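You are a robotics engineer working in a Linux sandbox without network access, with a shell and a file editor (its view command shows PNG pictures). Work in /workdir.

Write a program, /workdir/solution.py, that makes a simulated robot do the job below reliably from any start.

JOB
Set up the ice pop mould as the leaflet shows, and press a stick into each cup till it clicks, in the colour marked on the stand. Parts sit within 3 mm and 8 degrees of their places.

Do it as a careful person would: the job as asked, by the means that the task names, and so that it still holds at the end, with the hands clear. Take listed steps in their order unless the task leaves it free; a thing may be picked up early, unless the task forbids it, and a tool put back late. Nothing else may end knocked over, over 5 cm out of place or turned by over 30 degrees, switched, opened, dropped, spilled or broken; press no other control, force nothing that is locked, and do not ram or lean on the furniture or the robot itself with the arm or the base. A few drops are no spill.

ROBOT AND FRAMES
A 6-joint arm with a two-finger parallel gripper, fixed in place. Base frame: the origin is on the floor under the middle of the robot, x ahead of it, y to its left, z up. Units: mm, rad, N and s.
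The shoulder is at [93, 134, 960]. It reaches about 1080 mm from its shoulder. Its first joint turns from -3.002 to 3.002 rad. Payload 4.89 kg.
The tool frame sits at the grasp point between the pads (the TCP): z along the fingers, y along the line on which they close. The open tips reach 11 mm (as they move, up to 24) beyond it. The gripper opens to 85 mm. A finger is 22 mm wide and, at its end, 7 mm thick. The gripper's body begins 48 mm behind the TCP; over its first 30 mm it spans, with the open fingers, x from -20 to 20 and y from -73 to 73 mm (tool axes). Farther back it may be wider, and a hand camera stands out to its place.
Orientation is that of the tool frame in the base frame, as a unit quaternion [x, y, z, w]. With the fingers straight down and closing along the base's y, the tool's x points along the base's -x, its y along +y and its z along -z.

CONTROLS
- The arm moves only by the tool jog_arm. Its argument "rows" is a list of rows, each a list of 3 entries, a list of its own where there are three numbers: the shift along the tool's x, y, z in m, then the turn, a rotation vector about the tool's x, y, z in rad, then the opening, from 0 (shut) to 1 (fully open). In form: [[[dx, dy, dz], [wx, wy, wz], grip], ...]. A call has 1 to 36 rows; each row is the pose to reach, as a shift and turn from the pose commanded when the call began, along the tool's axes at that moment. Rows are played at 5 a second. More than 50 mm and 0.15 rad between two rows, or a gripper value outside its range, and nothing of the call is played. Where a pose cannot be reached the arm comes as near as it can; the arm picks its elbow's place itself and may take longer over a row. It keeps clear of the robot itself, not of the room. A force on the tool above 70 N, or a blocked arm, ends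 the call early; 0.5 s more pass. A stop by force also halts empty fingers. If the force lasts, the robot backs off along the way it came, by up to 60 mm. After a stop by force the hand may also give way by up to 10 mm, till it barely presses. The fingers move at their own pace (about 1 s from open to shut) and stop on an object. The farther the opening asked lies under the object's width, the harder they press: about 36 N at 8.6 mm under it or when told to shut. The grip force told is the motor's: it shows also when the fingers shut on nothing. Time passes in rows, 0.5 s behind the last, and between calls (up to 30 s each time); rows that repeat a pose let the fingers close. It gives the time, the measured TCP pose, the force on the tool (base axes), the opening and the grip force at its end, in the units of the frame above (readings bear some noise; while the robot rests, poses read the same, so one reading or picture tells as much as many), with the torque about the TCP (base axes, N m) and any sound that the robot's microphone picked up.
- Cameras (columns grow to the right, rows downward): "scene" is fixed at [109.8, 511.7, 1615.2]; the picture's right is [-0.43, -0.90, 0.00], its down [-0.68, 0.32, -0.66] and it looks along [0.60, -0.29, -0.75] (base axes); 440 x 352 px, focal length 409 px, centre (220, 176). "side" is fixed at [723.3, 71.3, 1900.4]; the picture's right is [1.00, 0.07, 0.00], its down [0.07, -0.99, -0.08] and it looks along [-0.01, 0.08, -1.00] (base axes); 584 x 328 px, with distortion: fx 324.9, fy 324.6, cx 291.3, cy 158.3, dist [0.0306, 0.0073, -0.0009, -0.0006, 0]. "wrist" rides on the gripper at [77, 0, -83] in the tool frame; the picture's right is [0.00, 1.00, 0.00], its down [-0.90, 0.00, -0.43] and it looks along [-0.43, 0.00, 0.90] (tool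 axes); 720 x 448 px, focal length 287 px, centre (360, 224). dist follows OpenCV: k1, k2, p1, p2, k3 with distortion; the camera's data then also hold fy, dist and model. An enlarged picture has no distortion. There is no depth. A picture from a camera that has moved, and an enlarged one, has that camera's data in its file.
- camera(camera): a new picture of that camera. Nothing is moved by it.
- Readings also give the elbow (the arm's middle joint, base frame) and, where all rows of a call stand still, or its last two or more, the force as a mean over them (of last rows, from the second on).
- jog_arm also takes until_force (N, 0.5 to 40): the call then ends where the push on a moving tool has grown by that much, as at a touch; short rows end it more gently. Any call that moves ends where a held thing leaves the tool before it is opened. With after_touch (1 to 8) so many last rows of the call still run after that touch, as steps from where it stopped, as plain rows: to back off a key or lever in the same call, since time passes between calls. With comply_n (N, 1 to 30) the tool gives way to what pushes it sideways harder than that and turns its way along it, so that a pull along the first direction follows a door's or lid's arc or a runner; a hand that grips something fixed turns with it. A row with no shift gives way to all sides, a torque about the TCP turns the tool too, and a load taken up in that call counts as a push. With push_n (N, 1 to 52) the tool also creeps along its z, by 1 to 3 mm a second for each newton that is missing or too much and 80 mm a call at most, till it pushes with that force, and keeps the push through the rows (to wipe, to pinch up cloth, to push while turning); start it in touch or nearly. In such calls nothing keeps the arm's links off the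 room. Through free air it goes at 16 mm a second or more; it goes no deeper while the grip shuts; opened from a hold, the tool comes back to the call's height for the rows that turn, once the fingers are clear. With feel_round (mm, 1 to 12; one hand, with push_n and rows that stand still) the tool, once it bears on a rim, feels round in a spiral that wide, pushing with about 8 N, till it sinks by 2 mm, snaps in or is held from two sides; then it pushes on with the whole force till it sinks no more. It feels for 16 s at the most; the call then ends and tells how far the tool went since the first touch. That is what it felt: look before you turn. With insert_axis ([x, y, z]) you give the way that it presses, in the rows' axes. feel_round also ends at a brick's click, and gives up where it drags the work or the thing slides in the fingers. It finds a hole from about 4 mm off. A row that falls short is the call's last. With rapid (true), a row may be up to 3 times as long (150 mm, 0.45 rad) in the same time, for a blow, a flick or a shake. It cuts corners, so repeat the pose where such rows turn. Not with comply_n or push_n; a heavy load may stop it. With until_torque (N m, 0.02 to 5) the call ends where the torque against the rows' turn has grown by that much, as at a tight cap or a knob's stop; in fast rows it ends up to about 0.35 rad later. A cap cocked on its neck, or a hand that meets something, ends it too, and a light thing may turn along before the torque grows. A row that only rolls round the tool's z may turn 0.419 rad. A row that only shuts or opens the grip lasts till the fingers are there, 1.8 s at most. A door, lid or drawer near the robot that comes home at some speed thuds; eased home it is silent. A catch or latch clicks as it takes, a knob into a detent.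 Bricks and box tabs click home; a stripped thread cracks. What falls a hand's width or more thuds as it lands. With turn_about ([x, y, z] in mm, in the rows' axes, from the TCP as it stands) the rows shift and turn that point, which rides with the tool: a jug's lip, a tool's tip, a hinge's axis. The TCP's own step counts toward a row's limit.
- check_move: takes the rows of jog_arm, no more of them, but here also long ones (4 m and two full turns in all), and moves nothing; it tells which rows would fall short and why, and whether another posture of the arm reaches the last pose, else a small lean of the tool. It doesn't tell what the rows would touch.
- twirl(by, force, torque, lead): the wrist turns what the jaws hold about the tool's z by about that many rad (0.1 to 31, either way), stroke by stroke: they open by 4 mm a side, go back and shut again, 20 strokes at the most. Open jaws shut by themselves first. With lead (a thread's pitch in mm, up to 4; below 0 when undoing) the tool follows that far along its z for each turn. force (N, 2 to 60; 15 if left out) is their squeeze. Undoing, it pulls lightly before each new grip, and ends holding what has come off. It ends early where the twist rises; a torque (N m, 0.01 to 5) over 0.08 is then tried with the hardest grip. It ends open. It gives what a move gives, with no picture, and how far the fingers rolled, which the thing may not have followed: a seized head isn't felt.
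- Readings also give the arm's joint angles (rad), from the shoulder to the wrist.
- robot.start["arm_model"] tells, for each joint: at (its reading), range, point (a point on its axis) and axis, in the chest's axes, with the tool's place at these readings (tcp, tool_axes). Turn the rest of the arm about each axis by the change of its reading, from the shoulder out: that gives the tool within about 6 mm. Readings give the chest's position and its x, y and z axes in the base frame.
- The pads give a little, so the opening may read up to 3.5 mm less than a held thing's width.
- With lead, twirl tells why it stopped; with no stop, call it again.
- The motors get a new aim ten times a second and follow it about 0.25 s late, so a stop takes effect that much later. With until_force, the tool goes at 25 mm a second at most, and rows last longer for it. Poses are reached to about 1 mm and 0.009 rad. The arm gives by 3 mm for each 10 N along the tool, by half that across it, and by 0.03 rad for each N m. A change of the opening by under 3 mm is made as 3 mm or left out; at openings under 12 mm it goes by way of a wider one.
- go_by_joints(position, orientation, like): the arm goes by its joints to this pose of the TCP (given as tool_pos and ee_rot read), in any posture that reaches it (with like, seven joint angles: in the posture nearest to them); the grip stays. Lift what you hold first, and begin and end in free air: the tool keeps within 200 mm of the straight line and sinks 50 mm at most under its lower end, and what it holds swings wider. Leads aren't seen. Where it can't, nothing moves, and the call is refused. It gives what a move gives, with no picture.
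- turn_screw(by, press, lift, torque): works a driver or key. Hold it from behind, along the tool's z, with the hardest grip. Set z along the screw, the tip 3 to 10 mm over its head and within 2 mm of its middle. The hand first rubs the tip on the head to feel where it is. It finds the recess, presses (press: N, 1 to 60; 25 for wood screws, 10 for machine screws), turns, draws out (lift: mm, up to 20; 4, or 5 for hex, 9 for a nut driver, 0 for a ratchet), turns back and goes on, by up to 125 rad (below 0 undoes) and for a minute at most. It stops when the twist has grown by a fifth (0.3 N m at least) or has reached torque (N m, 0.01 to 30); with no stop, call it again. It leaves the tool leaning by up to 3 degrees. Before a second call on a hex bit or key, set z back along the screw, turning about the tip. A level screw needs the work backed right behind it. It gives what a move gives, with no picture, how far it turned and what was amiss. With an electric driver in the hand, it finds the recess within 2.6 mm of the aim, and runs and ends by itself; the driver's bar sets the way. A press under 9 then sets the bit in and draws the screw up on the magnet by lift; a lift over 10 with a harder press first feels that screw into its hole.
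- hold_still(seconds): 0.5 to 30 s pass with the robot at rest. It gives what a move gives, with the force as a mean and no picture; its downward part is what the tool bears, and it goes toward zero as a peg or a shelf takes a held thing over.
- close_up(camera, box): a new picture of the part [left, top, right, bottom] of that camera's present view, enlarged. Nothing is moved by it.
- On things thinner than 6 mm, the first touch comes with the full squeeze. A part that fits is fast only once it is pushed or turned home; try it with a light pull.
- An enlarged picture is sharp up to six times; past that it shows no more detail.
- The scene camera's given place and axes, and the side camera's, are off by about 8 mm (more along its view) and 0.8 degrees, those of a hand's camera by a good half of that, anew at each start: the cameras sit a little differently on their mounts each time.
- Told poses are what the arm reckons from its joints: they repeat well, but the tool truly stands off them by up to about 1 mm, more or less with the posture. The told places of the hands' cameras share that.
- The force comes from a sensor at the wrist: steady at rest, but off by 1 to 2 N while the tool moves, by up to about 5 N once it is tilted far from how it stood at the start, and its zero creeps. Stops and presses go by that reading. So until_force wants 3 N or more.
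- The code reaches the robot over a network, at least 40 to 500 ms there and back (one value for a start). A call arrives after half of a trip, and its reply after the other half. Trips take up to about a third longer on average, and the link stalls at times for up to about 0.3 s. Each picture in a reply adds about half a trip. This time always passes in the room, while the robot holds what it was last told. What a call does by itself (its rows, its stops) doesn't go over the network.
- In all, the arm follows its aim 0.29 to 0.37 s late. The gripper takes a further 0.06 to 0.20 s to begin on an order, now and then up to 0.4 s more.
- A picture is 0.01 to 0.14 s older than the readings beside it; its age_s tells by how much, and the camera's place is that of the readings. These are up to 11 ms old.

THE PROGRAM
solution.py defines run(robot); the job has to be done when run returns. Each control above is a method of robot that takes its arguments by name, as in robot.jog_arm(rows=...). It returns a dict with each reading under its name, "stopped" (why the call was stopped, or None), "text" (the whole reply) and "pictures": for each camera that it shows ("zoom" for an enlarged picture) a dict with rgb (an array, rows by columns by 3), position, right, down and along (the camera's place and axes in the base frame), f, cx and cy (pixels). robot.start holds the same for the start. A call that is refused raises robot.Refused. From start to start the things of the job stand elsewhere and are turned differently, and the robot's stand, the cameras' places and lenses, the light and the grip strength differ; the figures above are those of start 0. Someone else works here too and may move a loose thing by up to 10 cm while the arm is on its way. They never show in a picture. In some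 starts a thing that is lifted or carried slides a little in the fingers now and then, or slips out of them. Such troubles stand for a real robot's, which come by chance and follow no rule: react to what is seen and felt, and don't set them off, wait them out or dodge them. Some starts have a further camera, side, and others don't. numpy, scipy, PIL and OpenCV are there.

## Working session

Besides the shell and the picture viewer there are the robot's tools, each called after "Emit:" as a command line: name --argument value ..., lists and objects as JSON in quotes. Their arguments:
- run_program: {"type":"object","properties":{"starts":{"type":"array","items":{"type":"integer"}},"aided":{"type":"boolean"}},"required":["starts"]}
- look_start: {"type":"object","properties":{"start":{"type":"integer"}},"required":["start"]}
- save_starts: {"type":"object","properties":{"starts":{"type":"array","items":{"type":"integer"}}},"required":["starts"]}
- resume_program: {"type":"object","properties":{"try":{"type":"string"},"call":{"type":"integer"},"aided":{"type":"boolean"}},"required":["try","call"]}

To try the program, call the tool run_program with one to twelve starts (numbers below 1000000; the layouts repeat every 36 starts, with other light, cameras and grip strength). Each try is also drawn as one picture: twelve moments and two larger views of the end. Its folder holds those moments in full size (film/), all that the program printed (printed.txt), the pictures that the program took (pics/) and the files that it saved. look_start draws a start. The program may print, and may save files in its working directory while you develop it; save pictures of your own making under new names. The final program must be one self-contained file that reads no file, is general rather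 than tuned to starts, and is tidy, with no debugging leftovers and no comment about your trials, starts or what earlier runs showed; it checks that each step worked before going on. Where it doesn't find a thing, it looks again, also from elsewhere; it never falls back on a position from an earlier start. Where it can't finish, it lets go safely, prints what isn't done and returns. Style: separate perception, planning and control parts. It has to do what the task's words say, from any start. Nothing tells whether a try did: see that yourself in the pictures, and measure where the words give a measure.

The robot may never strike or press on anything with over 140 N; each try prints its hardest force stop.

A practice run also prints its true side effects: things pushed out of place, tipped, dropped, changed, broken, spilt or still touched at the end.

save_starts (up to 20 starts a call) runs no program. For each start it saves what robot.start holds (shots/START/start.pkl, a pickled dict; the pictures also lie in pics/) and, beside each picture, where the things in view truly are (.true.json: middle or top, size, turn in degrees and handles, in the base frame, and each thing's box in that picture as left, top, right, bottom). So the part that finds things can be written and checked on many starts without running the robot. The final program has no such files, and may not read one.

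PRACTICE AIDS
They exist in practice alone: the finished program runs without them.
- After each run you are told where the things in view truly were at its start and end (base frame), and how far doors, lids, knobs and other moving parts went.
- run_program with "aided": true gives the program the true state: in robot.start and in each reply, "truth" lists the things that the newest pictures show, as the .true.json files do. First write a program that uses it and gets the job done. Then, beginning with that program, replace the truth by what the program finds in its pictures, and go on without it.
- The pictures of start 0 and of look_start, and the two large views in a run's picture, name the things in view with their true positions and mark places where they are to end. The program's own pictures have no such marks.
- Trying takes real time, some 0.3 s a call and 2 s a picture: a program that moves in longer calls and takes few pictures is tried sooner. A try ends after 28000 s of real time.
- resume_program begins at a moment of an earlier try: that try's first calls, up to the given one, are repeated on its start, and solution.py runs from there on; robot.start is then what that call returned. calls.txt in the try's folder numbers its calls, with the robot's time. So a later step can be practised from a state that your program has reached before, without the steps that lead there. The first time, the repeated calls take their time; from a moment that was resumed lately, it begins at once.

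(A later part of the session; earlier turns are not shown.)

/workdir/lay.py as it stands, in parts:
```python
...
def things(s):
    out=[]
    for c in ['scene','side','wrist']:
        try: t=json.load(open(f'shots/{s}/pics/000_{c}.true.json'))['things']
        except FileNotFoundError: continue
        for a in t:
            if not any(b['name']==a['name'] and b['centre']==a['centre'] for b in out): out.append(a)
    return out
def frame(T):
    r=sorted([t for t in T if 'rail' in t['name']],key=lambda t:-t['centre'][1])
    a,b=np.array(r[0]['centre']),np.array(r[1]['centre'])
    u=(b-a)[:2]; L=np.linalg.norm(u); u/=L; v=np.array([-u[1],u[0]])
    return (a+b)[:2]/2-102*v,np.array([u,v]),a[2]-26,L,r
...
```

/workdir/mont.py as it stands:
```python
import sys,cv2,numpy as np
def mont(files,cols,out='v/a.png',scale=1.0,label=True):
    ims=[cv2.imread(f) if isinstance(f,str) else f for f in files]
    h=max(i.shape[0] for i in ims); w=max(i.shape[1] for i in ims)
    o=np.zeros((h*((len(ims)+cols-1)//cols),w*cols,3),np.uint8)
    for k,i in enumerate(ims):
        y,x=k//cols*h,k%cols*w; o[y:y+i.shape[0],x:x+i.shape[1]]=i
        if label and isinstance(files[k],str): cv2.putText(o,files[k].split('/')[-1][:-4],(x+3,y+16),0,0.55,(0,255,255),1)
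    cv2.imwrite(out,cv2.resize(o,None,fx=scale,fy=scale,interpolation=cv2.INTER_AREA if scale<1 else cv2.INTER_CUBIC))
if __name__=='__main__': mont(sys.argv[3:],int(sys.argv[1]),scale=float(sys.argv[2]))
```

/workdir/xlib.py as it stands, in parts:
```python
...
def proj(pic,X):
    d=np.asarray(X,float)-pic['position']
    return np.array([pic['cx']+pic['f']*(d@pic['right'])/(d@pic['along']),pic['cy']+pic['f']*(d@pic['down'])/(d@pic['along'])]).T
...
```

View /workdir/v/b.png

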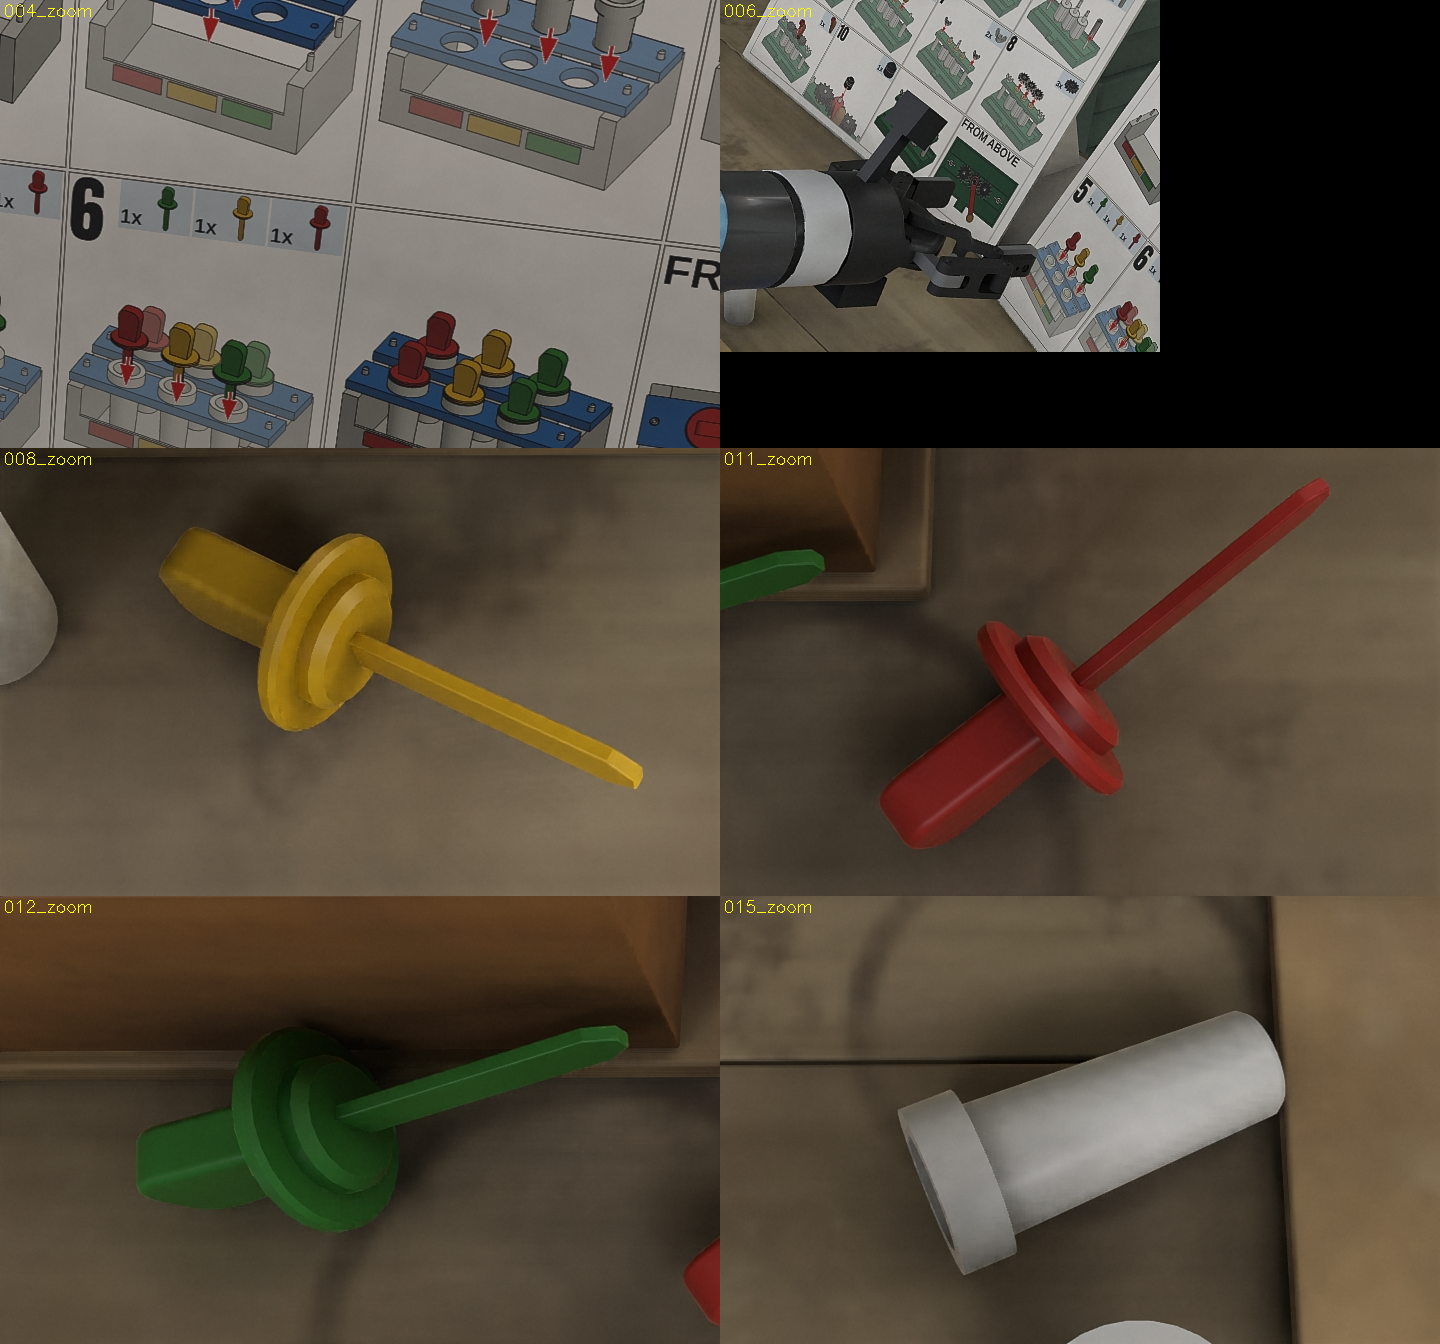

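View /workdir/v/a.png

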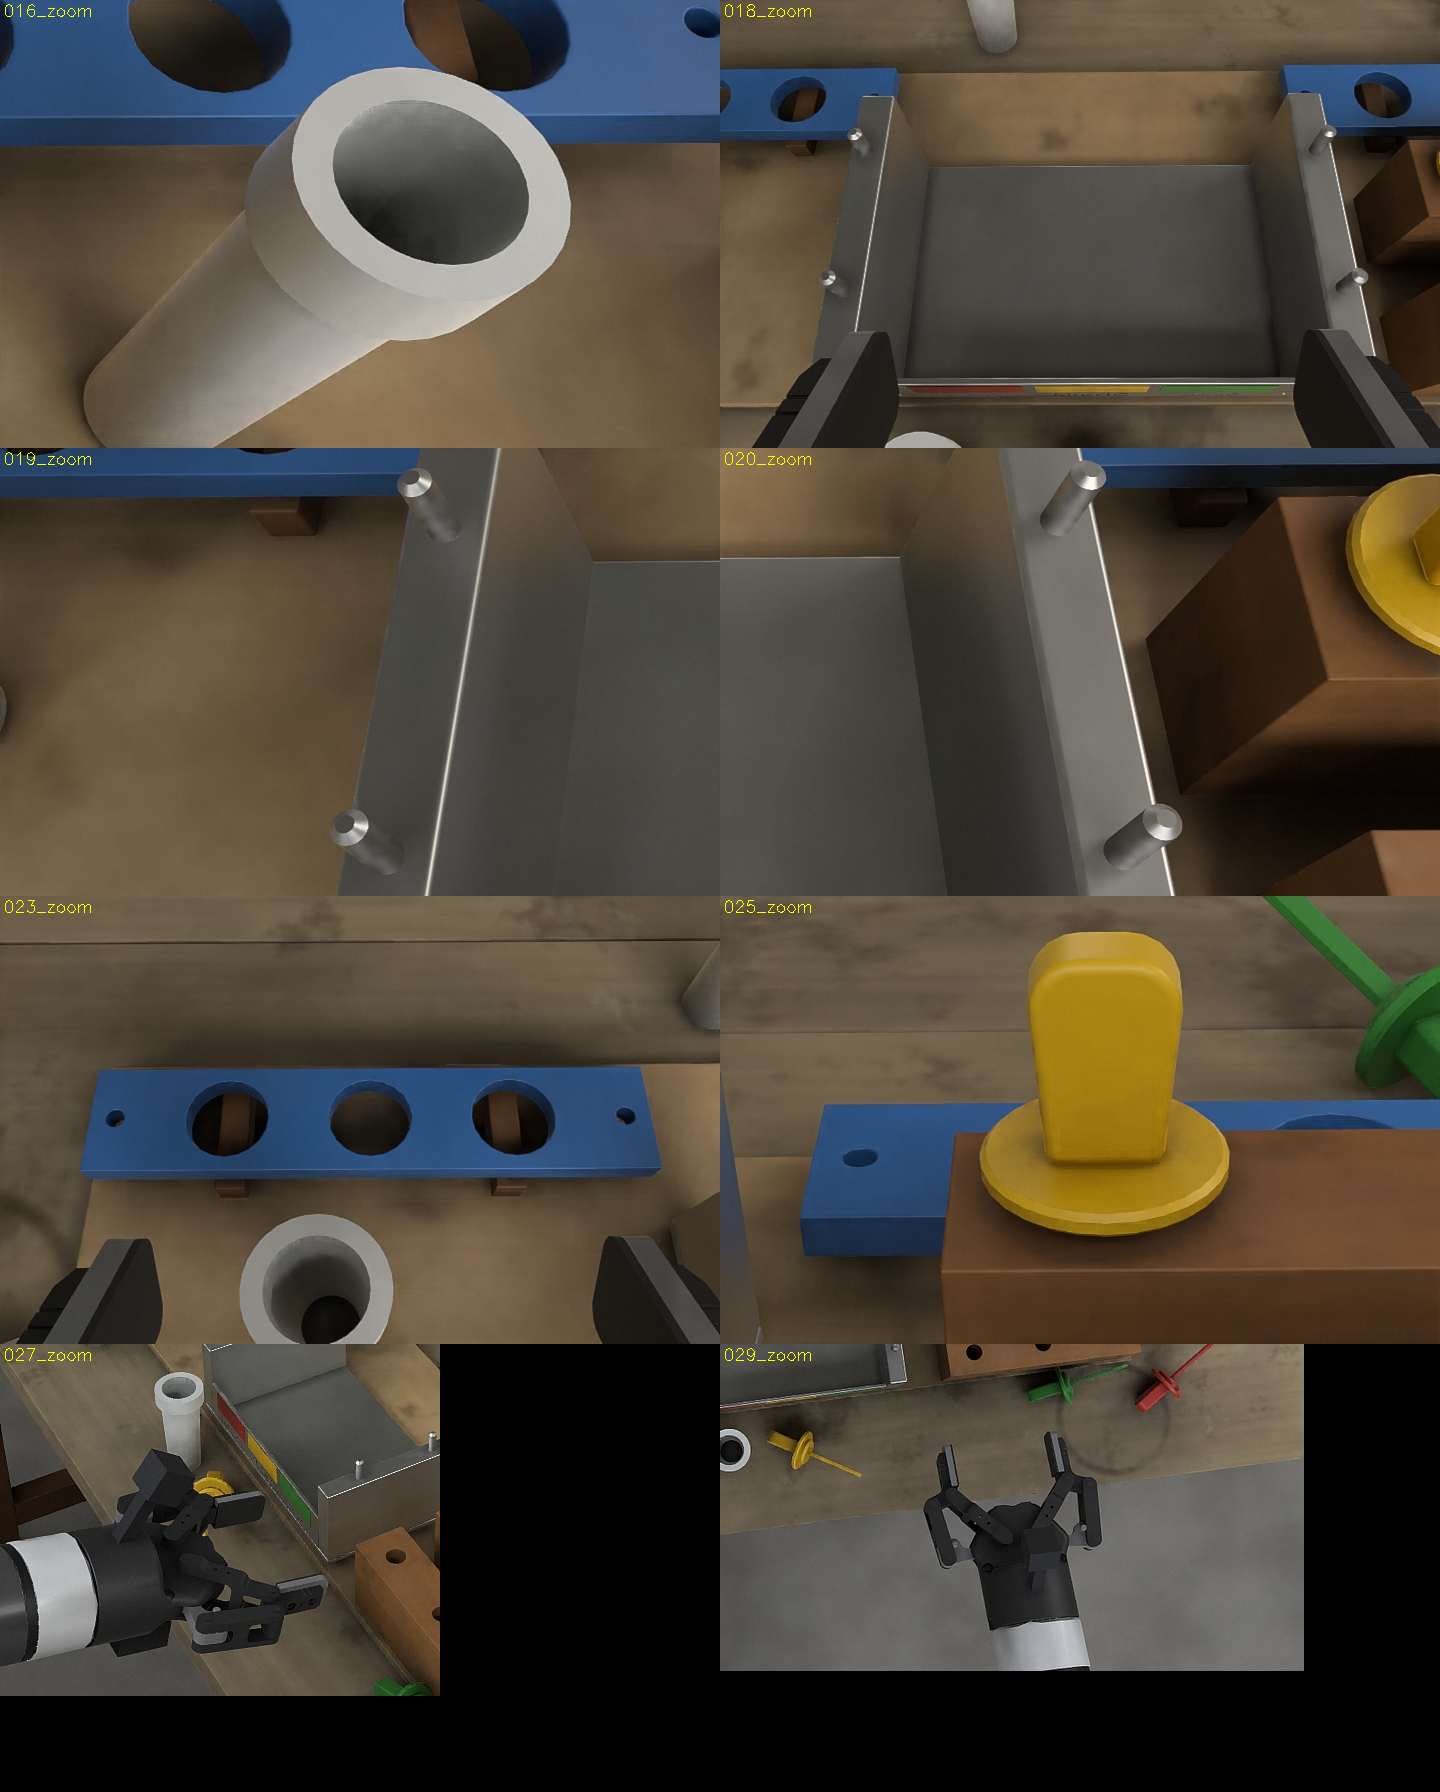

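View /workdir/runs/004_start2/film.png

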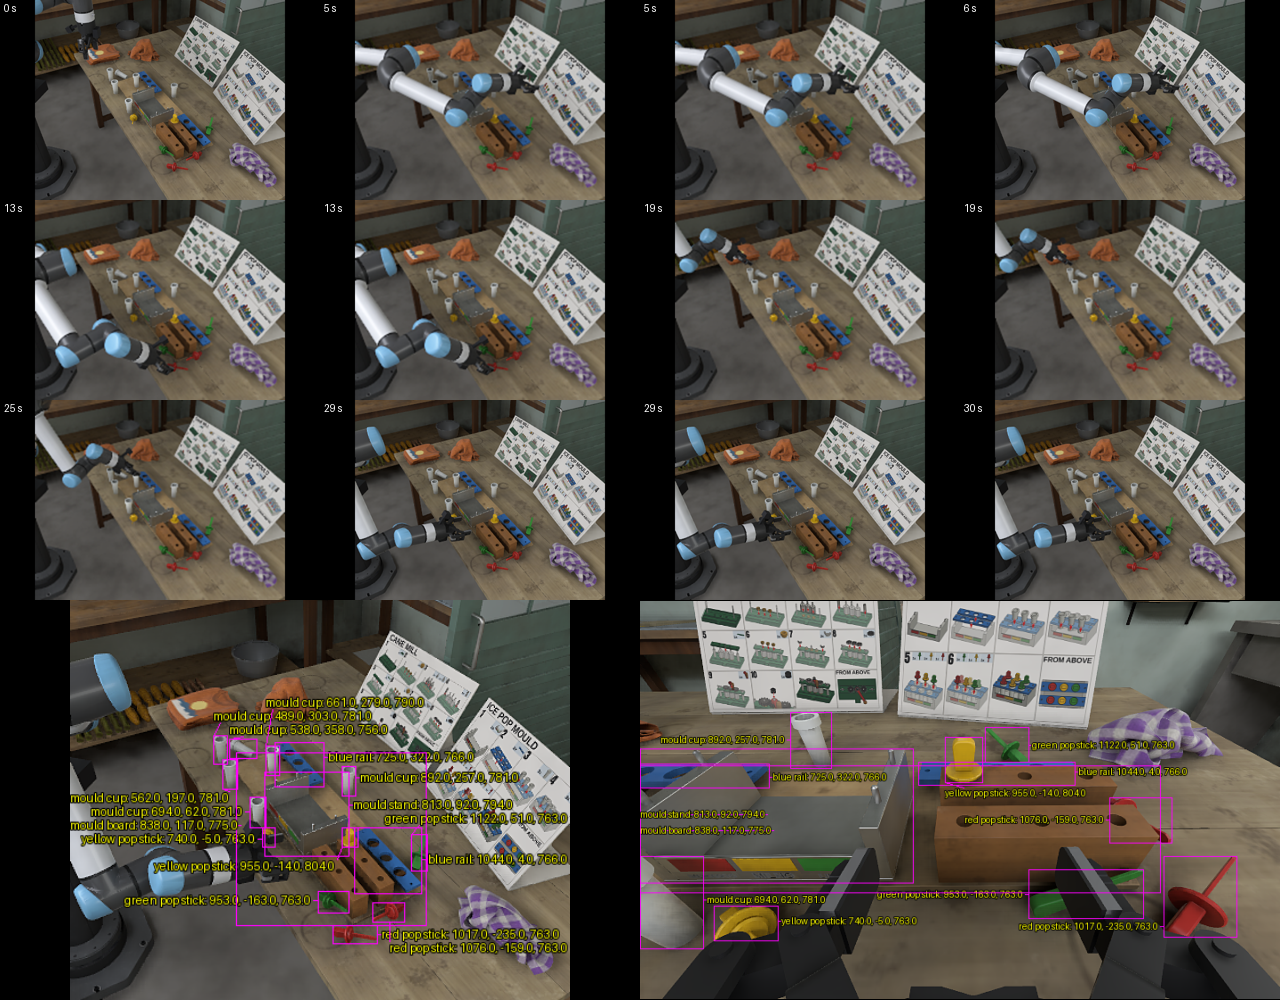

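```bash
cd /workdir; python3 -c "
import cv2,numpy as np
from lay import *
from xlib import proj
ims=[]
for s in range(36):
    T=things(s); o,R,z,L,r=frame(T)
    S=pickle.load(open(f'shots/{s}/start.pkl','rb'))
    p=S['pictures']['scene']
    W=lambda x,y,h:np.r_[o+R.T@[x,y],z+h]
    xs,hs=np.meshgrid(np.arange(-130,130,1.),np.arange(80,-20,-1.))
    X=np.stack([o[0]+R[0,0]*xs+R[1,0]*-64,o[1]+R[0,1]*xs+R[1,1]*-64,z+hs],-1).reshape(-1,3)
    uv=proj(p,X).reshape(100,260,2).astype('f4')
    ims.append(cv2.remap(p['rgb'][...,::-1],uv[...,0],uv[...,1],cv2.INTER_CUBIC))
from mont import mont
mont(ims,6)
"
```

```text
(no output)
```

View /workdir/v/a.png

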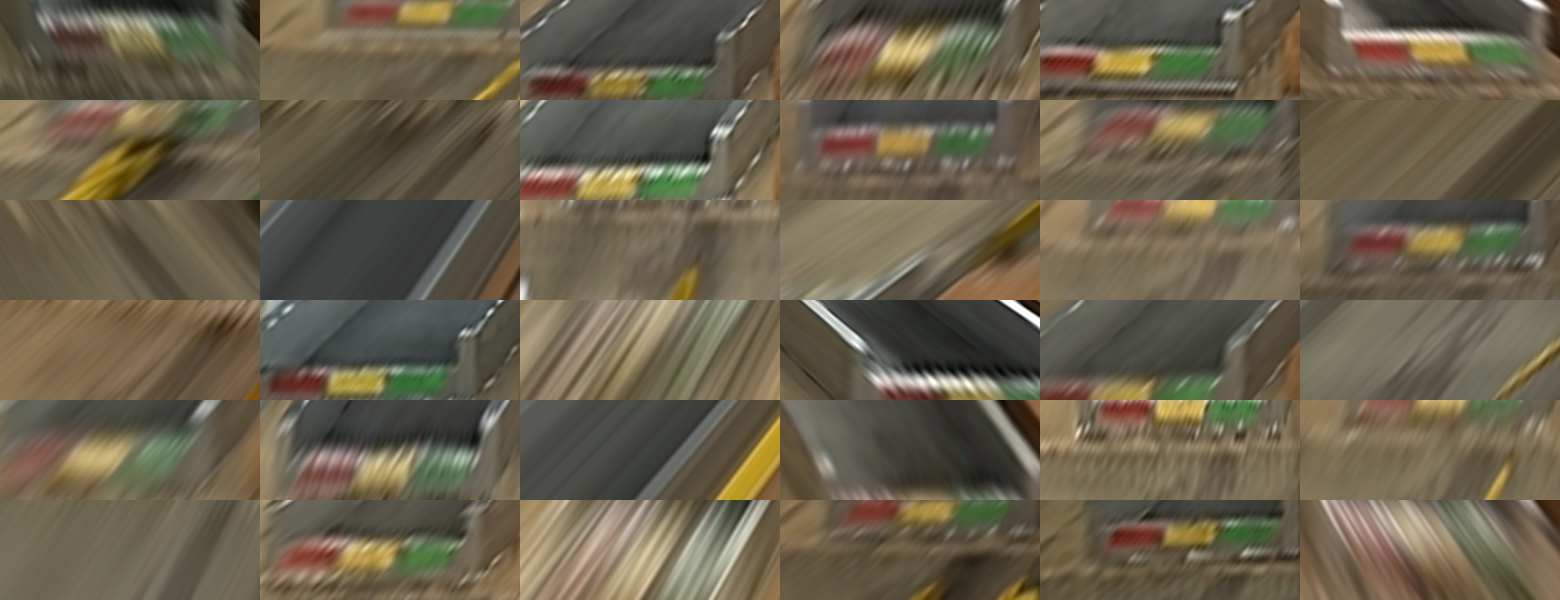

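```bash
cd /workdir; python3 -c "
import cv2,numpy as np
from lay import *
ims=[]
for s in range(36):
    T=things(s); o,R,z,L,r=frame(T)
    S=pickle.load(open(f'shots/{s}/start.pkl','rb'))
    w=S['pictures']['wrist']; sc=S['pictures']['scene']
    from scipy.spatial.transform import Rotation as Rot
    Rt=Rot.from_quat(S['ee_rot']).as_matrix()
    if s%3==0: print(s,w['rgb'].shape,w['f'],w['cx'],w['cy'],w.get('dist'),(Rt.T@(w['position']-S['tool_pos'])).round(1),(Rt.T@w['along']).round(3),'scene',sc['f'],sc.get('dist'),S['ee_rot'],S['joint angles'])
    assert 'dist' not in w and 'dist' not in sc
    p=S['pictures']['side']
    xs,ys=np.meshgrid(np.arange(-800,800,4.),np.arange(600,-300,-4.))
    X=np.stack([o[0]+R[0,0]*xs+R[1,0]*ys,o[1]+R[0,1]*xs+R[1,1]*ys,z+0*xs],-1).reshape(-1,3)
    d=(X-p['position'])@np.array([p['right'],p['down'],p['along']]).T
    uv=cv2.projectPoints(d,np.zeros(3),np.zeros(3),np.array([[p['f'],0,p['cx']],[0,p.get('fy',p['f']),p['cy']],[0,0,1]]),np.array(p.get('dist',np.zeros(5)),float))[0].reshape(*xs.shape,2).astype('f4')
    im=cv2.remap(p['rgb'][...,::-1],uv[...,0],uv[...,1],cv2.INTER_CUBIC)
    for g in range(-800,801,200): cv2.line(im,((g+800)//4,0),((g+800)//4,5),(0,255,255))
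    for g in (-200,0,200,400): cv2.line(im,(0,(600-g)//4),(399,(600-g)//4),(0,255,255)) if g in(-200,400) else None
    cv2.putText(im,str(s),(3,20),0,0.6,(0,255,255),2)
    ims.append(im)
from mont import mont
mont([ims[i] for i in (0,1,2,4,5,7,9,10,12,13,15,18,20,24,25,27,28,31,33,35)],4)
"
```

```text
0 (448, 720, 3) 286.7 360.0 224.0 None [ 77.2   0.4 -82.3] [-0.431  0.001  0.902] scene 409.4 None [0.0, 1.0, 0.0, 0.0] [-0.243, -0.005, 0.0, 1.775, 1.77, 1.571, -0.243]
3 (448, 720, 3) 286.7 360.0 224.0 None [ 76.6  -0.2 -82.5] [-0.43   0.001  0.903] scene 465.6 None [-0.001, 1.0, 0.0, 0.001] [0.733, 0.047, 0.0, 1.58, 1.628, 1.571, 0.731]
6 (448, 720, 3) 286.7 360.0 224.0 None [ 77.5   0.5 -82.2] [-0.431 -0.001  0.902] scene 331.3 None [0.0, 1.0, 0.001, 0.0] [0.524, 0.218, 0.0, 1.525, 1.744, 1.569, 0.524]
9 (448, 720, 3) 286.7 360.0 224.0 None [ 76.4   0.  -82.5] [-0.432  0.001  0.902] scene 449.9 None [0.0, 1.0, 0.0, 0.0] [-0.855, 0.232, 0.0, 1.543, 1.775, 1.571, -0.855]
12 (448, 720, 3) 286.7 360.0 224.0 None [ 76.7   0.3 -82.2] [-0.43   0.002  0.903] scene 391.2 None [-0.001, 1.0, 0.0, 0.0] [-0.586, 0.103, 0.0, 1.688, 1.791, 1.571, -0.588]
15 (448, 720, 3) 286.7 360.0 224.0 None [ 77.2   0.3 -82.6] [-0.429 -0.     0.903] scene 353.2 None [-0.002, 1.0, -0.001, 0.001] [-0.693, 0.23, 0.0, 1.641, 1.873, 1.571, -0.695]
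18 (448, 720, 3) 286.7 360.0 224.0 None [ 77.3   0.4 -82.1] [-0.431 -0.001  0.902] scene 368.6 None [0.002, 1.0, 0.0, -0.001] [-0.26, 0.009, 0.0, 1.82, 1.827, 1.571, -0.257]
21 (448, 720, 3) 286.7 360.0 224.0 None [ 76.8  -0.9 -81.9] [-0.431  0.002  0.902] scene 450.1 None [0.001, 1.0, 0.0, 0.0] [-0.522, -0.028, 0.0, 1.663, 1.635, 1.571, -0.52]
24 (448, 720, 3) 286.7 360.0 224.0 None [ 77.7  -0.3 -81.7] [-0.432  0.001  0.902] scene 353.2 None [0.0, 1.0, -0.001, -0.002] [0.719, -0.215, 0.0, 2.033, 1.815, 1.571, 0.717]
27 (448, 720, 3) 286.7 360.0 224.0 None [ 77.3  -0.5 -82.3] [-0.429 -0.     0.903] scene 483.6 None [0.0, 1.0, 0.0, 0.0] [-0.183, 0.166, 0.0, 1.716, 1.881, 1.571, -0.183]
30 (448, 720, 3) 286.7 360.0 224.0 None [ 76.8   0.5 -82.5] [-0.43   0.     0.903] scene 347.3 None [-0.001, 1.0, -0.001, 0.001] [-0.456, -0.291, 0.0, 2.094, 1.805, 1.571, -0.457]
33 (448, 720, 3) 286.7 360.0 224.0 None [ 77.1   0.2 -82.4] [-0.429  0.001  0.903] scene 337.8 None [0.0, 1.0, 0.0, 0.001] [0.606, -0.248, 0.0, 1.859, 1.614, 1.571, 0.606]
```

View /workdir/v/a.png

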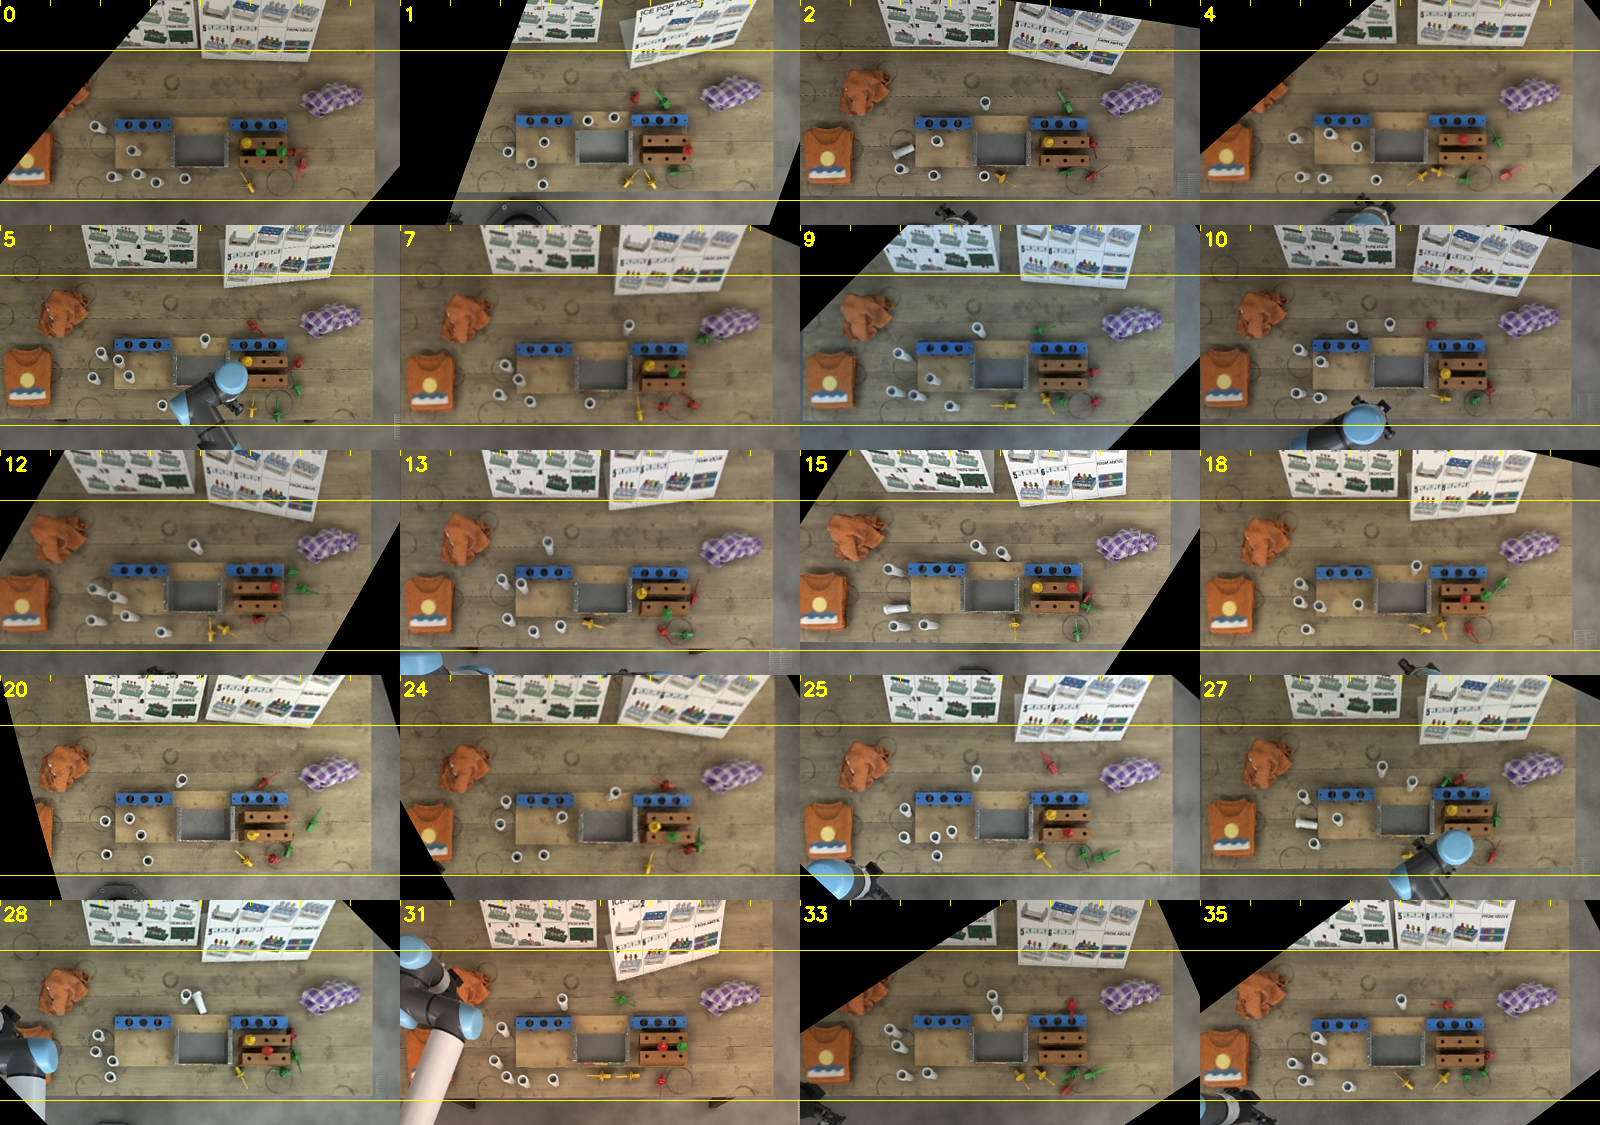

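```bash
mkdir -p /workdir/src && cd /workdir && cat > src/a_geometry.py <<'E'
"""Sets up the ice pop mould: two rails, six cups and six sticks, in the leaflet's order.

The file has five parts: geometry, the shapes of the things, perception, planning and control.
Lengths are in mm, angles in rad. Poses are 4 x 4 matrices. Most of the work is done in the
board's frame: x along the board, y away from the labelled side, z up from the table top.
"""
import itertools
from dataclasses import dataclass, field

import cv2
import numpy as np
from scipy import ndimage
from scipy.spatial import ConvexHull
from scipy.spatial.transform import Rotation

# ======================================================================================
# Geometry
# ======================================================================================

X, Y, Z = np.eye(3)
rad = np.radians


def unit(v):
    v = np.asarray(v, float)
    return v / np.maximum(np.linalg.norm(v, axis=-1, keepdims=True), 1e-12)


def pose(position=(0, 0, 0), axes=None):
    result = np.eye(4)
    result[:3, 3] = position
    if axes is not None:
        result[:3, :3] = axes
    return result


def shift(x=0.0, y=0.0, z=0.0):
    return pose((x, y, z))


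def turn(vector):
    return pose(axes=Rotation.from_rotvec(vector).as_matrix())


def nudge(step):
    """The pose made of a shift (first three numbers) and a rotation vector (last three)."""
    return pose(step[:3], Rotation.from_rotvec(step[3:6]).as_matrix())


def step_between(a, b):
    """The shift and rotation vector, in the axes of a, that lead from pose a to pose b."""
    relative = invert(a) @ b
    return np.r_[relative[:3, 3], Rotation.from_matrix(relative[:3, :3]).as_rotvec()]


def invert(T):
    return pose(-T[:3, :3].T @ T[:3, 3], T[:3, :3].T)


def apply(T, points):
    """Points moved by a pose, or by each pose of a stack."""
    points = np.asarray(points, float)
    if T.ndim == 2:
        return points @ T[:3, :3].T + T[:3, 3]
    return points @ np.swapaxes(T[:, :3, :3], 1, 2) + T[:, None, :3, 3]


def axes_from(z, x_hint):
    """Axes with the given z, and with x as near to the hint as can be."""
    z = unit(z)
    y = np.cross(z, x_hint)
    if np.linalg.norm(y) < 1e-6:
        y = np.cross(z, np.roll(x_hint, 1))
    y = unit(y)
    return np.column_stack([np.cross(y, z), y, z])


def heading(angle):
    return np.array([np.cos(angle), np.sin(angle), 0.0])


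def yaw_of(T):
    return np.arctan2(T[1, 0], T[0, 0])


def tilt_of(T):
    return np.arccos(np.clip(T[2, 2], -1, 1))


def wrap(angle, period=2 * np.pi):
    return (angle + period / 2) % period - period / 2


def distance(a, b):
    return float(np.linalg.norm(a[:3, 3] - b[:3, 3]))


def circle(radius, z=0.0, centre=(0, 0), count=24):
    angles = np.arange(count) * 2 * np.pi / count
    return np.column_stack([centre[0] + radius * np.cos(angles),
                            centre[1] + radius * np.sin(angles), np.full(count, float(z))])


def line(a, b, count):
    return np.linspace(np.asarray(a, float), np.asarray(b, float), count)


E
cat > kin.py <<'E'
class Kinematics:
    """The six-joint arm, solved in closed form for the elbow-up posture."""

    def __init__(self, start):
        model = start["arm_model"]
        points = np.array(model["point"]) + start["chest position"]
        axes = np.array(model["axis"])
        tcp = np.array(model["tcp"]) + start["chest position"]
        self.origin = points[0]
        self.upper = np.linalg.norm(np.cross(points[3] - points[1], axes[1]))
        self.fore = np.linalg.norm(np.cross(points[4] - points[3], axes[1]))
        self.side = (points[5] - points[0]) @ axes[1]
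        self.wrist = abs((points[6] - points[5]) @ axes[5])
        self.hand = (tcp - points[5]) @ axes[6]
        self.limits = np.delete(np.array(model["range"]), 2, axis=0)

    def _directions(self, first):
        zero = np.zeros_like(first)
        return (np.stack([np.cos(first), np.sin(first), zero], -1),
                np.stack([-np.sin(first), np.cos(first), zero], -1))

    def forward(self, joints):
        """Tool poses in the base frame, and the places of the arm's joints."""
        q = np.atleast_2d(joints)
        out, across = self._directions(q[:, 0])
        sin, cos = (lambda a: np.sin(a)[:, None]), (lambda a: np.cos(a)[:, None])
        fore_angle = q[:, 1] + q[:, 2]
        pitch = fore_angle - q[:, 3]
        elbow = self.origin + self.upper * (sin(q[:, 1]) * out + cos(q[:, 1]) * Z)
        wrist = elbow + self.fore * (sin(fore_angle) * out + cos(fore_angle) * Z)
        link = cos(pitch) * out - sin(pitch) * Z
        z = (-cos(pitch) * Z - sin(pitch) * out) * sin(q[:, 4]) + across * cos(q[:, 4])
        x = -link * cos(q[:, 5]) - np.cross(z, link) * sin(q[:, 5])
        knuckle = wrist + self.side * across
        centre = knuckle + self.wrist * link
        poses = np.tile(np.eye(4), (len(q), 1, 1))
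        poses[:, :3] = np.stack([x, np.cross(z, x), z, centre + self.hand * z], -1)
        return poses, (elbow, wrist, knuckle, centre)

    def inverse(self, poses):
        """Joint angles for tool poses in the base frame; NaN where out of reach."""
        poses = np.reshape(poses, (-1, 4, 4))
        x, z = poses[:, :3, 0], poses[:, :3, 2]
        centre = poses[:, :3, 3] - self.hand * z - self.origin
        dot = lambda a, b: np.sum(a * b, -1)
        with np.errstate(invalid="ignore", divide="ignore"):
            first = (np.arctan2(centre[:, 1], centre[:, 0])
                     - np.arcsin(self.side / np.hypot(centre[:, 0], centre[:, 1])))
            out, across = self._directions(first)
            fifth = np.arccos(np.clip(dot(z, across), -1, 1))
            pitch = np.arctan2(-dot(z, out), -z[:, 2])
            link = np.cos(pitch)[:, None] * out - np.sin(pitch)[:, None] * Z
            sixth = np.arctan2(-dot(x, np.cross(z, link)), -dot(x, link))
            wrist = centre - self.wrist * link
            ahead, up = dot(wrist, out), wrist[:, 2]
            elbow = np.arccos((ahead ** 2 + up ** 2 - self.upper ** 2 - self.fore ** 2)
                              / (2 * self.upper * self.fore))
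            second = np.arctan2(ahead, up) - np.arctan2(self.fore * np.sin(elbow),
                                                        self.upper + self.fore * np.cos(elbow))
        return np.stack([first, second, elbow, second + elbow - pitch, fifth, sixth], -1)

E
cat > e2.py <<'E'
import pickle
CAM=pose((77,0,-83),np.array([[0,1,0],[-0.9025,0,-0.4307],[-0.4307,0,0.9025]]).T); CAM[:3,:3]=Rotation.from_matrix(CAM[:3,:3]).as_matrix()
class Ex:
    def __init__(s,robot):
        s.r=robot; s.last=robot.start; s.k=Kinematics(robot.start); s.g=1.0; s.log=[]
        if 'truth' in robot.start:
            r=sorted([t for t in robot.start['truth'] if 'rail' in t['name']],key=lambda t:-t['centre'][1])
            a,b=np.array(r[0]['centre']),np.array(r[1]['centre'])
            s.B=pose((a+b)/2,axes_from(Z,unit([1,-1,0])))@shift(0,-101.5,-26)
    @property
    def T(s): return pose(s.last['tool_pos'],Rotation.from_quat(s.last['ee_rot']).as_matrix())
    def play(s,poses,hold=0,**kw):
        poses=list(poses)+[poses[-1]]*hold
        for i in range(0,len(poses),36):
            st=[step_between(s.T,p) for p in poses[i:i+36]]
            s.last=s.r.jog_arm(rows=[[list(a[:3]/1000),list(a[3:]),s.g] for a in st],**kw)
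            if s.last['stopped']: print('STOP',s.last['text']); break
        return s.last
    def goj(s,T,hold=2):
        q0=np.delete(s.last['joint angles'],2); q1=s.k.inverse(T)[0]
        n=2
        while True:
            P=s.k.forward(np.linspace(q0,q1,n))[0]
            st=np.array([step_between(a,b) for a,b in zip(P,P[1:])])
            if np.linalg.norm(st[:,:3],axis=1).max()<44 and np.linalg.norm(st[:,3:],axis=1).max()<0.135: break
            n+=1
        return s.play(P[1:],hold)
    def lin(s,T,step=30,hold=0,**kw):
        d=step_between(s.T,T); n=int(max(1,np.ceil(np.linalg.norm(d[:3])/step),np.ceil(np.linalg.norm(d[3:])/0.12)))
        return s.play([s.T@nudge(d*k/n) for k in range(1,n+1)],hold,**kw)
    def ok(s,T):
        q=s.k.inverse(T)[0]
        return np.all(q>s.k.limits[:,0]+0.15)&np.all(q<s.k.limits[:,1]-0.15)&(q[4]>0.35)
    def look(s,eye,target,up,lift=0.0):
        eye=apply(s.B,eye); target=apply(s.B,target)
        for pull in range(0,400,20):
          for d in (0,15,-15,30,-30):
            e=eye-pull*unit((eye-s.k.origin)*[1,1,0])
            z=unit(target-e); x=unit(np.cross(z,s.B[:3,:3]@heading(rad(up+d))))
            T=pose(e,np.column_stack([x,np.cross(z,x),z]))@turn(-X*lift)@invert(CAM)
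            if s.ok(T): return s.goj(T)
    def shot(s,tag='',at=None,w=None):
        if at is None: r=s.r.camera(camera='wrist'); p=r['pictures']['wrist']
        else:
            c=apply(invert(s.T@CAM)@s.B,at); c=c[:2]/c[2]*286.7+[360,224]; h=w*448/720
            c=np.clip(c,[w/2,h/2],[720-w/2,448-h/2])
            r=s.r.close_up(camera='wrist',box=[int(c[0]-w/2),int(c[1]-h/2),int(c[0]+w/2),int(c[1]+h/2)]); p=r['pictures']['zoom']
        s.log.append(dict(tag=tag,pic=p,read={k:v for k,v in s.last.items() if k!='pictures'},own={k:v for k,v in r.items() if k!='pictures'}))
    def save(s): pickle.dump(dict(log=s.log,B=s.B,start=s.r.start),open('log.pkl','wb'))
SURVEY=[((-330,-150,400),(-300,20,0),90),((0,-270,300),(0,0,30),90),((290,-170,400),(280,10,0),90),
        ((230,90,400),(300,40,0),0),((60,170,400),(130,30,0),-70),((-150,170,400),(-230,20,0),200),((-60,-40,420),(-60,20,0),165)]
E
cat > e3.py <<'E'
def run(robot):
    a=Ex(robot)
    for e,t,u in SURVEY:
        a.look(e,t,u,0.2); a.shot('survey')
    st=[(175,26,85),(16,-119,20),(375,-86,20)]
    for e,u in [((-150,-120,260),50),((120,-150,260),120),((0,120,280),-80),((-160,60,270),-10),((140,20,270),180),((0,-260,170),90)]:
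        a.look(e,(0,0,70),u,0.15); a.shot('stand',(0,0,70),400); a.shot('pegL',(-100,0,90),200); a.shot('pegR',(100,0,90),200)
    for e,u in [((120,-120,250),40),((290,-160,250),100),((160,110,270),-50),((230,-10,300),10)]:
        a.look(e,(240,20,60),u,0.15); a.shot('rack',(240,20,50),400); a.shot('stick',(175,26,90),120)
    for e,u in [((-230,-10,280),90),((-350,120,260),0),((-130,130,270),190)]:
        a.look(e,(-225,80,40),u,0.15); a.shot('rail',(-225,102,30),400); a.shot('cup',(-240,26,60),180)
    for e,u in [((16,-220,200),90),((100,-120,230),180),((-30,-50,260),-50)]:
        a.look(e,(16,-119,20),u,0.15); a.shot('lying',(16,-119,22),180)
    for e,u in [((-383,-90,230),90),((-470,-5,220),0),((-350,60,250),-130)]:
        a.look(e,(-383,-5,20),u,0.15); a.shot('lcup',(-383,-5,18),180)
    a.look((-100,-100,400),(-100,50,0),90)
    for g in (0.6,0.3,0.0):
        a.g=g; a.play([a.T],6); a.shot('grip')
    a.save()
E
cat src/a_geometry.py kin.py e2.py e3.py > solution.py
```

```text
(no output)
```

Emit:
run_program --starts '[2]' --aided true

```text
start 2: the program crashed; ended at 50 s after 29 calls; force stops 2, the hardest at 90 N; side effects: mould cup on the floor; picture: runs/005_start2/film.png
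truly, at the start (base frame, mm): blue rail middle [725.0, 322.0, 766.0], turned -45.0 degrees; blue rail middle [1044.0, 4.0, 766.0], turned -45.0 degrees; mould cup middle [538.0, 358.0, 756.0], turned -126.0 degrees; mould cup middle [489.0, 303.0, 781.0], turned -40.0 degrees; mould cup middle [694.0, 62.0, 781.0], turned -129.0 degrees; mould cup middle [562.0, 197.0, 781.0], turned -152.0 degrees; mould cup middle [661.0, 279.0, 790.0], turned -45.0 degrees; mould cup middle [892.0, 257.0, 781.0], turned 26.0 degrees; red pop stick middle [1017.0, -235.0, 763.0], turned 171.0 degrees; yellow pop stick middle [740.0, -5.0, 763.0], turned 104.0 degrees; green pop stick middle [1122.0, 51.0, 763.0], turned -2.0 degrees; red pop stick middle [1076.0, -159.0, 763.0], turned 54.0 degrees; yellow pop stick middle [955.0, -14.0, 804.0], turned -45.0 degrees; green pop stick middle [953.0, -163.0, 763.0], turned 145.0 degrees; mould stand middle [813.0, 92.0, 794.0], turned -45.0 degrees
truly, at the end (base frame, mm): blue rail middle [726.0, 323.0, 766.0], turned -45.0 degrees; blue rail middle [1044.0, 4.0, 766.0], turned -45.0 degrees; mould cup middle [538.0, 358.0, 756.0], turned -126.0 degrees; mould cup middle [489.0, 303.0, 781.0], turned -40.0 degrees; mould cup middle [847.0, 174.0, 16.0], turned -56.0 degrees; mould cup middle [562.0, 197.0, 781.0], turned -152.0 degrees; mould cup middle [662.0, 279.0, 790.0], turned -45.0 degrees; mould cup middle [892.0, 257.0, 781.0], turned 26.0 degrees; red pop stick middle [1017.0, -235.0, 763.0], turned 171.0 degrees; yellow pop stick middle [739.0, -7.0, 762.0], turned 142.0 degrees; green pop stick middle [1122.0, 51.0, 763.0], turned -2.0 degrees; red pop stick middle [1076.0, -159.0, 763.0], turned 54.0 degrees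; yellow pop stick middle [955.0, -14.0, 804.0], turned -45.0 degrees; green pop stick middle [953.0, -163.0, 763.0], turned 145.0 degrees; mould stand middle [790.0, 156.0, 794.0], turned -17.0 degrees; mould board middle [839.0, 117.0, 775.0], turned -45.0 degrees
STOP time: 39.0
tool_pos: [714.4, 71.9, 834.1]
ee_rot: [0.893, 0.248, 0.376, 0.029]
ft_force: [-2.9, -4.4, 1.3]
torque: [0.27, -0.12, 0.33]
opening: 86.1
finger_force: 0.0
joint angles: [-0.197, 0.628, 0.0, 2.128, 3.489, 1.302, 2.506]
elbow: [306.0, -42.0, 1304.1]
joints allow a turn about the tool's z of: [0.524, -5.585]
chest position: [0.1, 0.0, 960.1]
chest axes: [[1.0, 0.0, 0.0001], [0.0, 1.0, 0.0], [-0.0001, 0.0, 1.0]]
stops so far: 1, the hardest at 70 N
stopped in row 5: the force on the tool passed its limit at 70 N (the readings are from after the stop); the commanded pose is now the measured one
STOP time: 41.2
tool_pos: [735.1, 73.0, 839.8]
ee_rot: [0.864, 0.398, 0.307, 0.02]
ft_force: [0.1, -0.2, 0.6]
torque: [0.15, -0.02, 0.05]
opening: 85.5
finger_force: 0.1
joint angles: [-0.209, 0.576, 0.0, 2.005, 3.128, 1.246, 2.161]
elbow: [288.1, -41.1, 1315.8]
joints allow a turn about the tool's z of: [0.698, -5.236]
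chest position: [0.7, 0.2, 960.0]
chest axes: [[1.0, -0.0003, -0.001], [0.0003, 1.0, -0.0003], [0.001, 0.0003, 1.0]]
stops so far: 2, the hardest at 90 N
stopped in row 4: the force on the tool passed its limit at 90 N (the readings are from after the stop); the commanded pose is now the measured one
Traceback (most recent call last):
  File "solution.py", line 226, in run
    a.look(e,(0,0,70),u,0.15); a.shot('stand',(0,0,70),400); a.shot('pegL',(-100,0,90),200); a.shot('pegR',(100,0,90),200)
    ~~~~~~^^^^^^^^^^^^^^^^^^^
  File "solution.py", line 209, in look
    if s.ok(T): return s.goj(T)
                       ~~~~~^^^
  File "solution.py", line 195, in goj
    return s.play(P[1:],hold)
           ~~~~~~^^^^^^^^^^^^
  File "solution.py", line 184, in play
    s.last=s.r.jog_arm(rows=[[list(a[:3]/1000),list(a[3:]),s.g] for a in st],**kw)
           ~~~~~~~~~~~^^^^^^^^^^^^^^^^^^^^^^^^^^^^^^^^^^^^^^^^^^^^^^^^^^^^^^^^^^^^
Refused: row 1 steps farther than a row can; nothing moved
```

```bash
cd /workdir; sed -i 's/,((0,-260,170),90)\]/,((0,-300,280),90)]/; s/((16,-220,200),90),((100,-120,230),180)/((16,-200,270),90),((100,-120,280),180)/; s/((-383,-90,230),90),((-470,-5,220),0),((-350,60,250),-130)/((-383,-90,270),90),((-470,-5,270),0),((-350,60,280),-130)/; s/((120,-120,250),40),((290,-160,250),100)/((120,-120,280),40),((290,-160,280),100)/; s/((-150,-120,260),50),((120,-150,260),120)/((-150,-120,290),50),((120,-150,290),120)/' e3.py
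python3 - <<'E'
s=open('e2.py').read()
s=s.replace("""        for i in range(0,len(poses),36):
            st=[step_between(s.T,p) for p in poses[i:i+36]]
""","""        for i in range(0,len(poses),30):
            st=[step_between(s.T,p) for p in poses[i:i+30]]
            if i+30<len(poses): st+=st[-1:]*2
""").replace("<44 and","<38 and").replace("<0.135","<0.12").replace("q0=np.delete(s.last['joint angles'],2);","q0=s.k.inverse(s.T)[0];")
open('e2.py','w').write(s)
E
cat src/a_geometry.py kin.py e2.py e3.py > solution.py
```

```text
(no output)
```

Emit:
run_program --starts '[2]' --aided true

```text
start 2: the program ran to its end; ended at 180 s after 87 calls; force stops 0; side effects: mould stick on the floor; mould cup on the floor; mould cup on the floor; picture: runs/006_start2/film.png
truly, at the start (base frame, mm): blue rail middle [725.0, 322.0, 766.0], turned -45.0 degrees; blue rail middle [1044.0, 4.0, 766.0], turned -45.0 degrees; mould cup middle [538.0, 358.0, 756.0], turned -126.0 degrees; mould cup middle [489.0, 303.0, 781.0], turned -40.0 degrees; mould cup middle [694.0, 62.0, 781.0], turned -129.0 degrees; mould cup middle [562.0, 197.0, 781.0], turned -152.0 degrees; mould cup middle [661.0, 279.0, 790.0], turned -45.0 degrees; mould cup middle [892.0, 257.0, 781.0], turned 26.0 degrees; red pop stick middle [1017.0, -235.0, 763.0], turned 171.0 degrees; yellow pop stick middle [740.0, -5.0, 763.0], turned 104.0 degrees; green pop stick middle [1122.0, 51.0, 763.0], turned -2.0 degrees; red pop stick middle [1076.0, -159.0, 763.0], turned 54.0 degrees; yellow pop stick middle [955.0, -14.0, 804.0], turned -45.0 degrees; green pop stick middle [953.0, -163.0, 763.0], turned 145.0 degrees; mould stand middle [813.0, 92.0, 794.0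], turned -45.0 degrees
truly, at the end (base frame, mm): blue rail middle [511.0, 63.0, 766.0], turned 7.0 degrees; blue rail middle [957.0, 114.0, 766.0], turned 7.0 degrees; mould cup middle [484.0, 347.0, 756.0], turned 142.0 degrees; mould cup middle [465.0, 295.0, 781.0], turned -7.0 degrees; mould cup middle [52.0, -628.0, 16.0], turned -95.0 degrees; mould cup middle [499.0, 198.0, 16.0], turned -11.0 degrees; mould cup middle [508.0, -71.0, 765.0], turned -11.0 degrees; mould cup middle [892.0, 257.0, 781.0], turned 26.0 degrees; red pop stick middle [1017.0, -235.0, 763.0], turned 171.0 degrees; yellow pop stick middle [263.0, -283.0, 22.0], turned -106.0 degrees; green pop stick middle [1135.0, 103.0, 763.0], turned -143.0 degrees; red pop stick middle [1076.0, -159.0, 763.0], turned 54.0 degrees; yellow pop stick middle [916.0, 37.0, 804.0], turned -6.0 degrees; green pop stick middle [953.0, -163.0, 763.0], turned 145.0 degrees; mould stand middle [747.0, -13.0, 794.0], turned 7.0 degrees; mould board middle [743.0, 22.0, 775.0], turned 7.0 degrees
```

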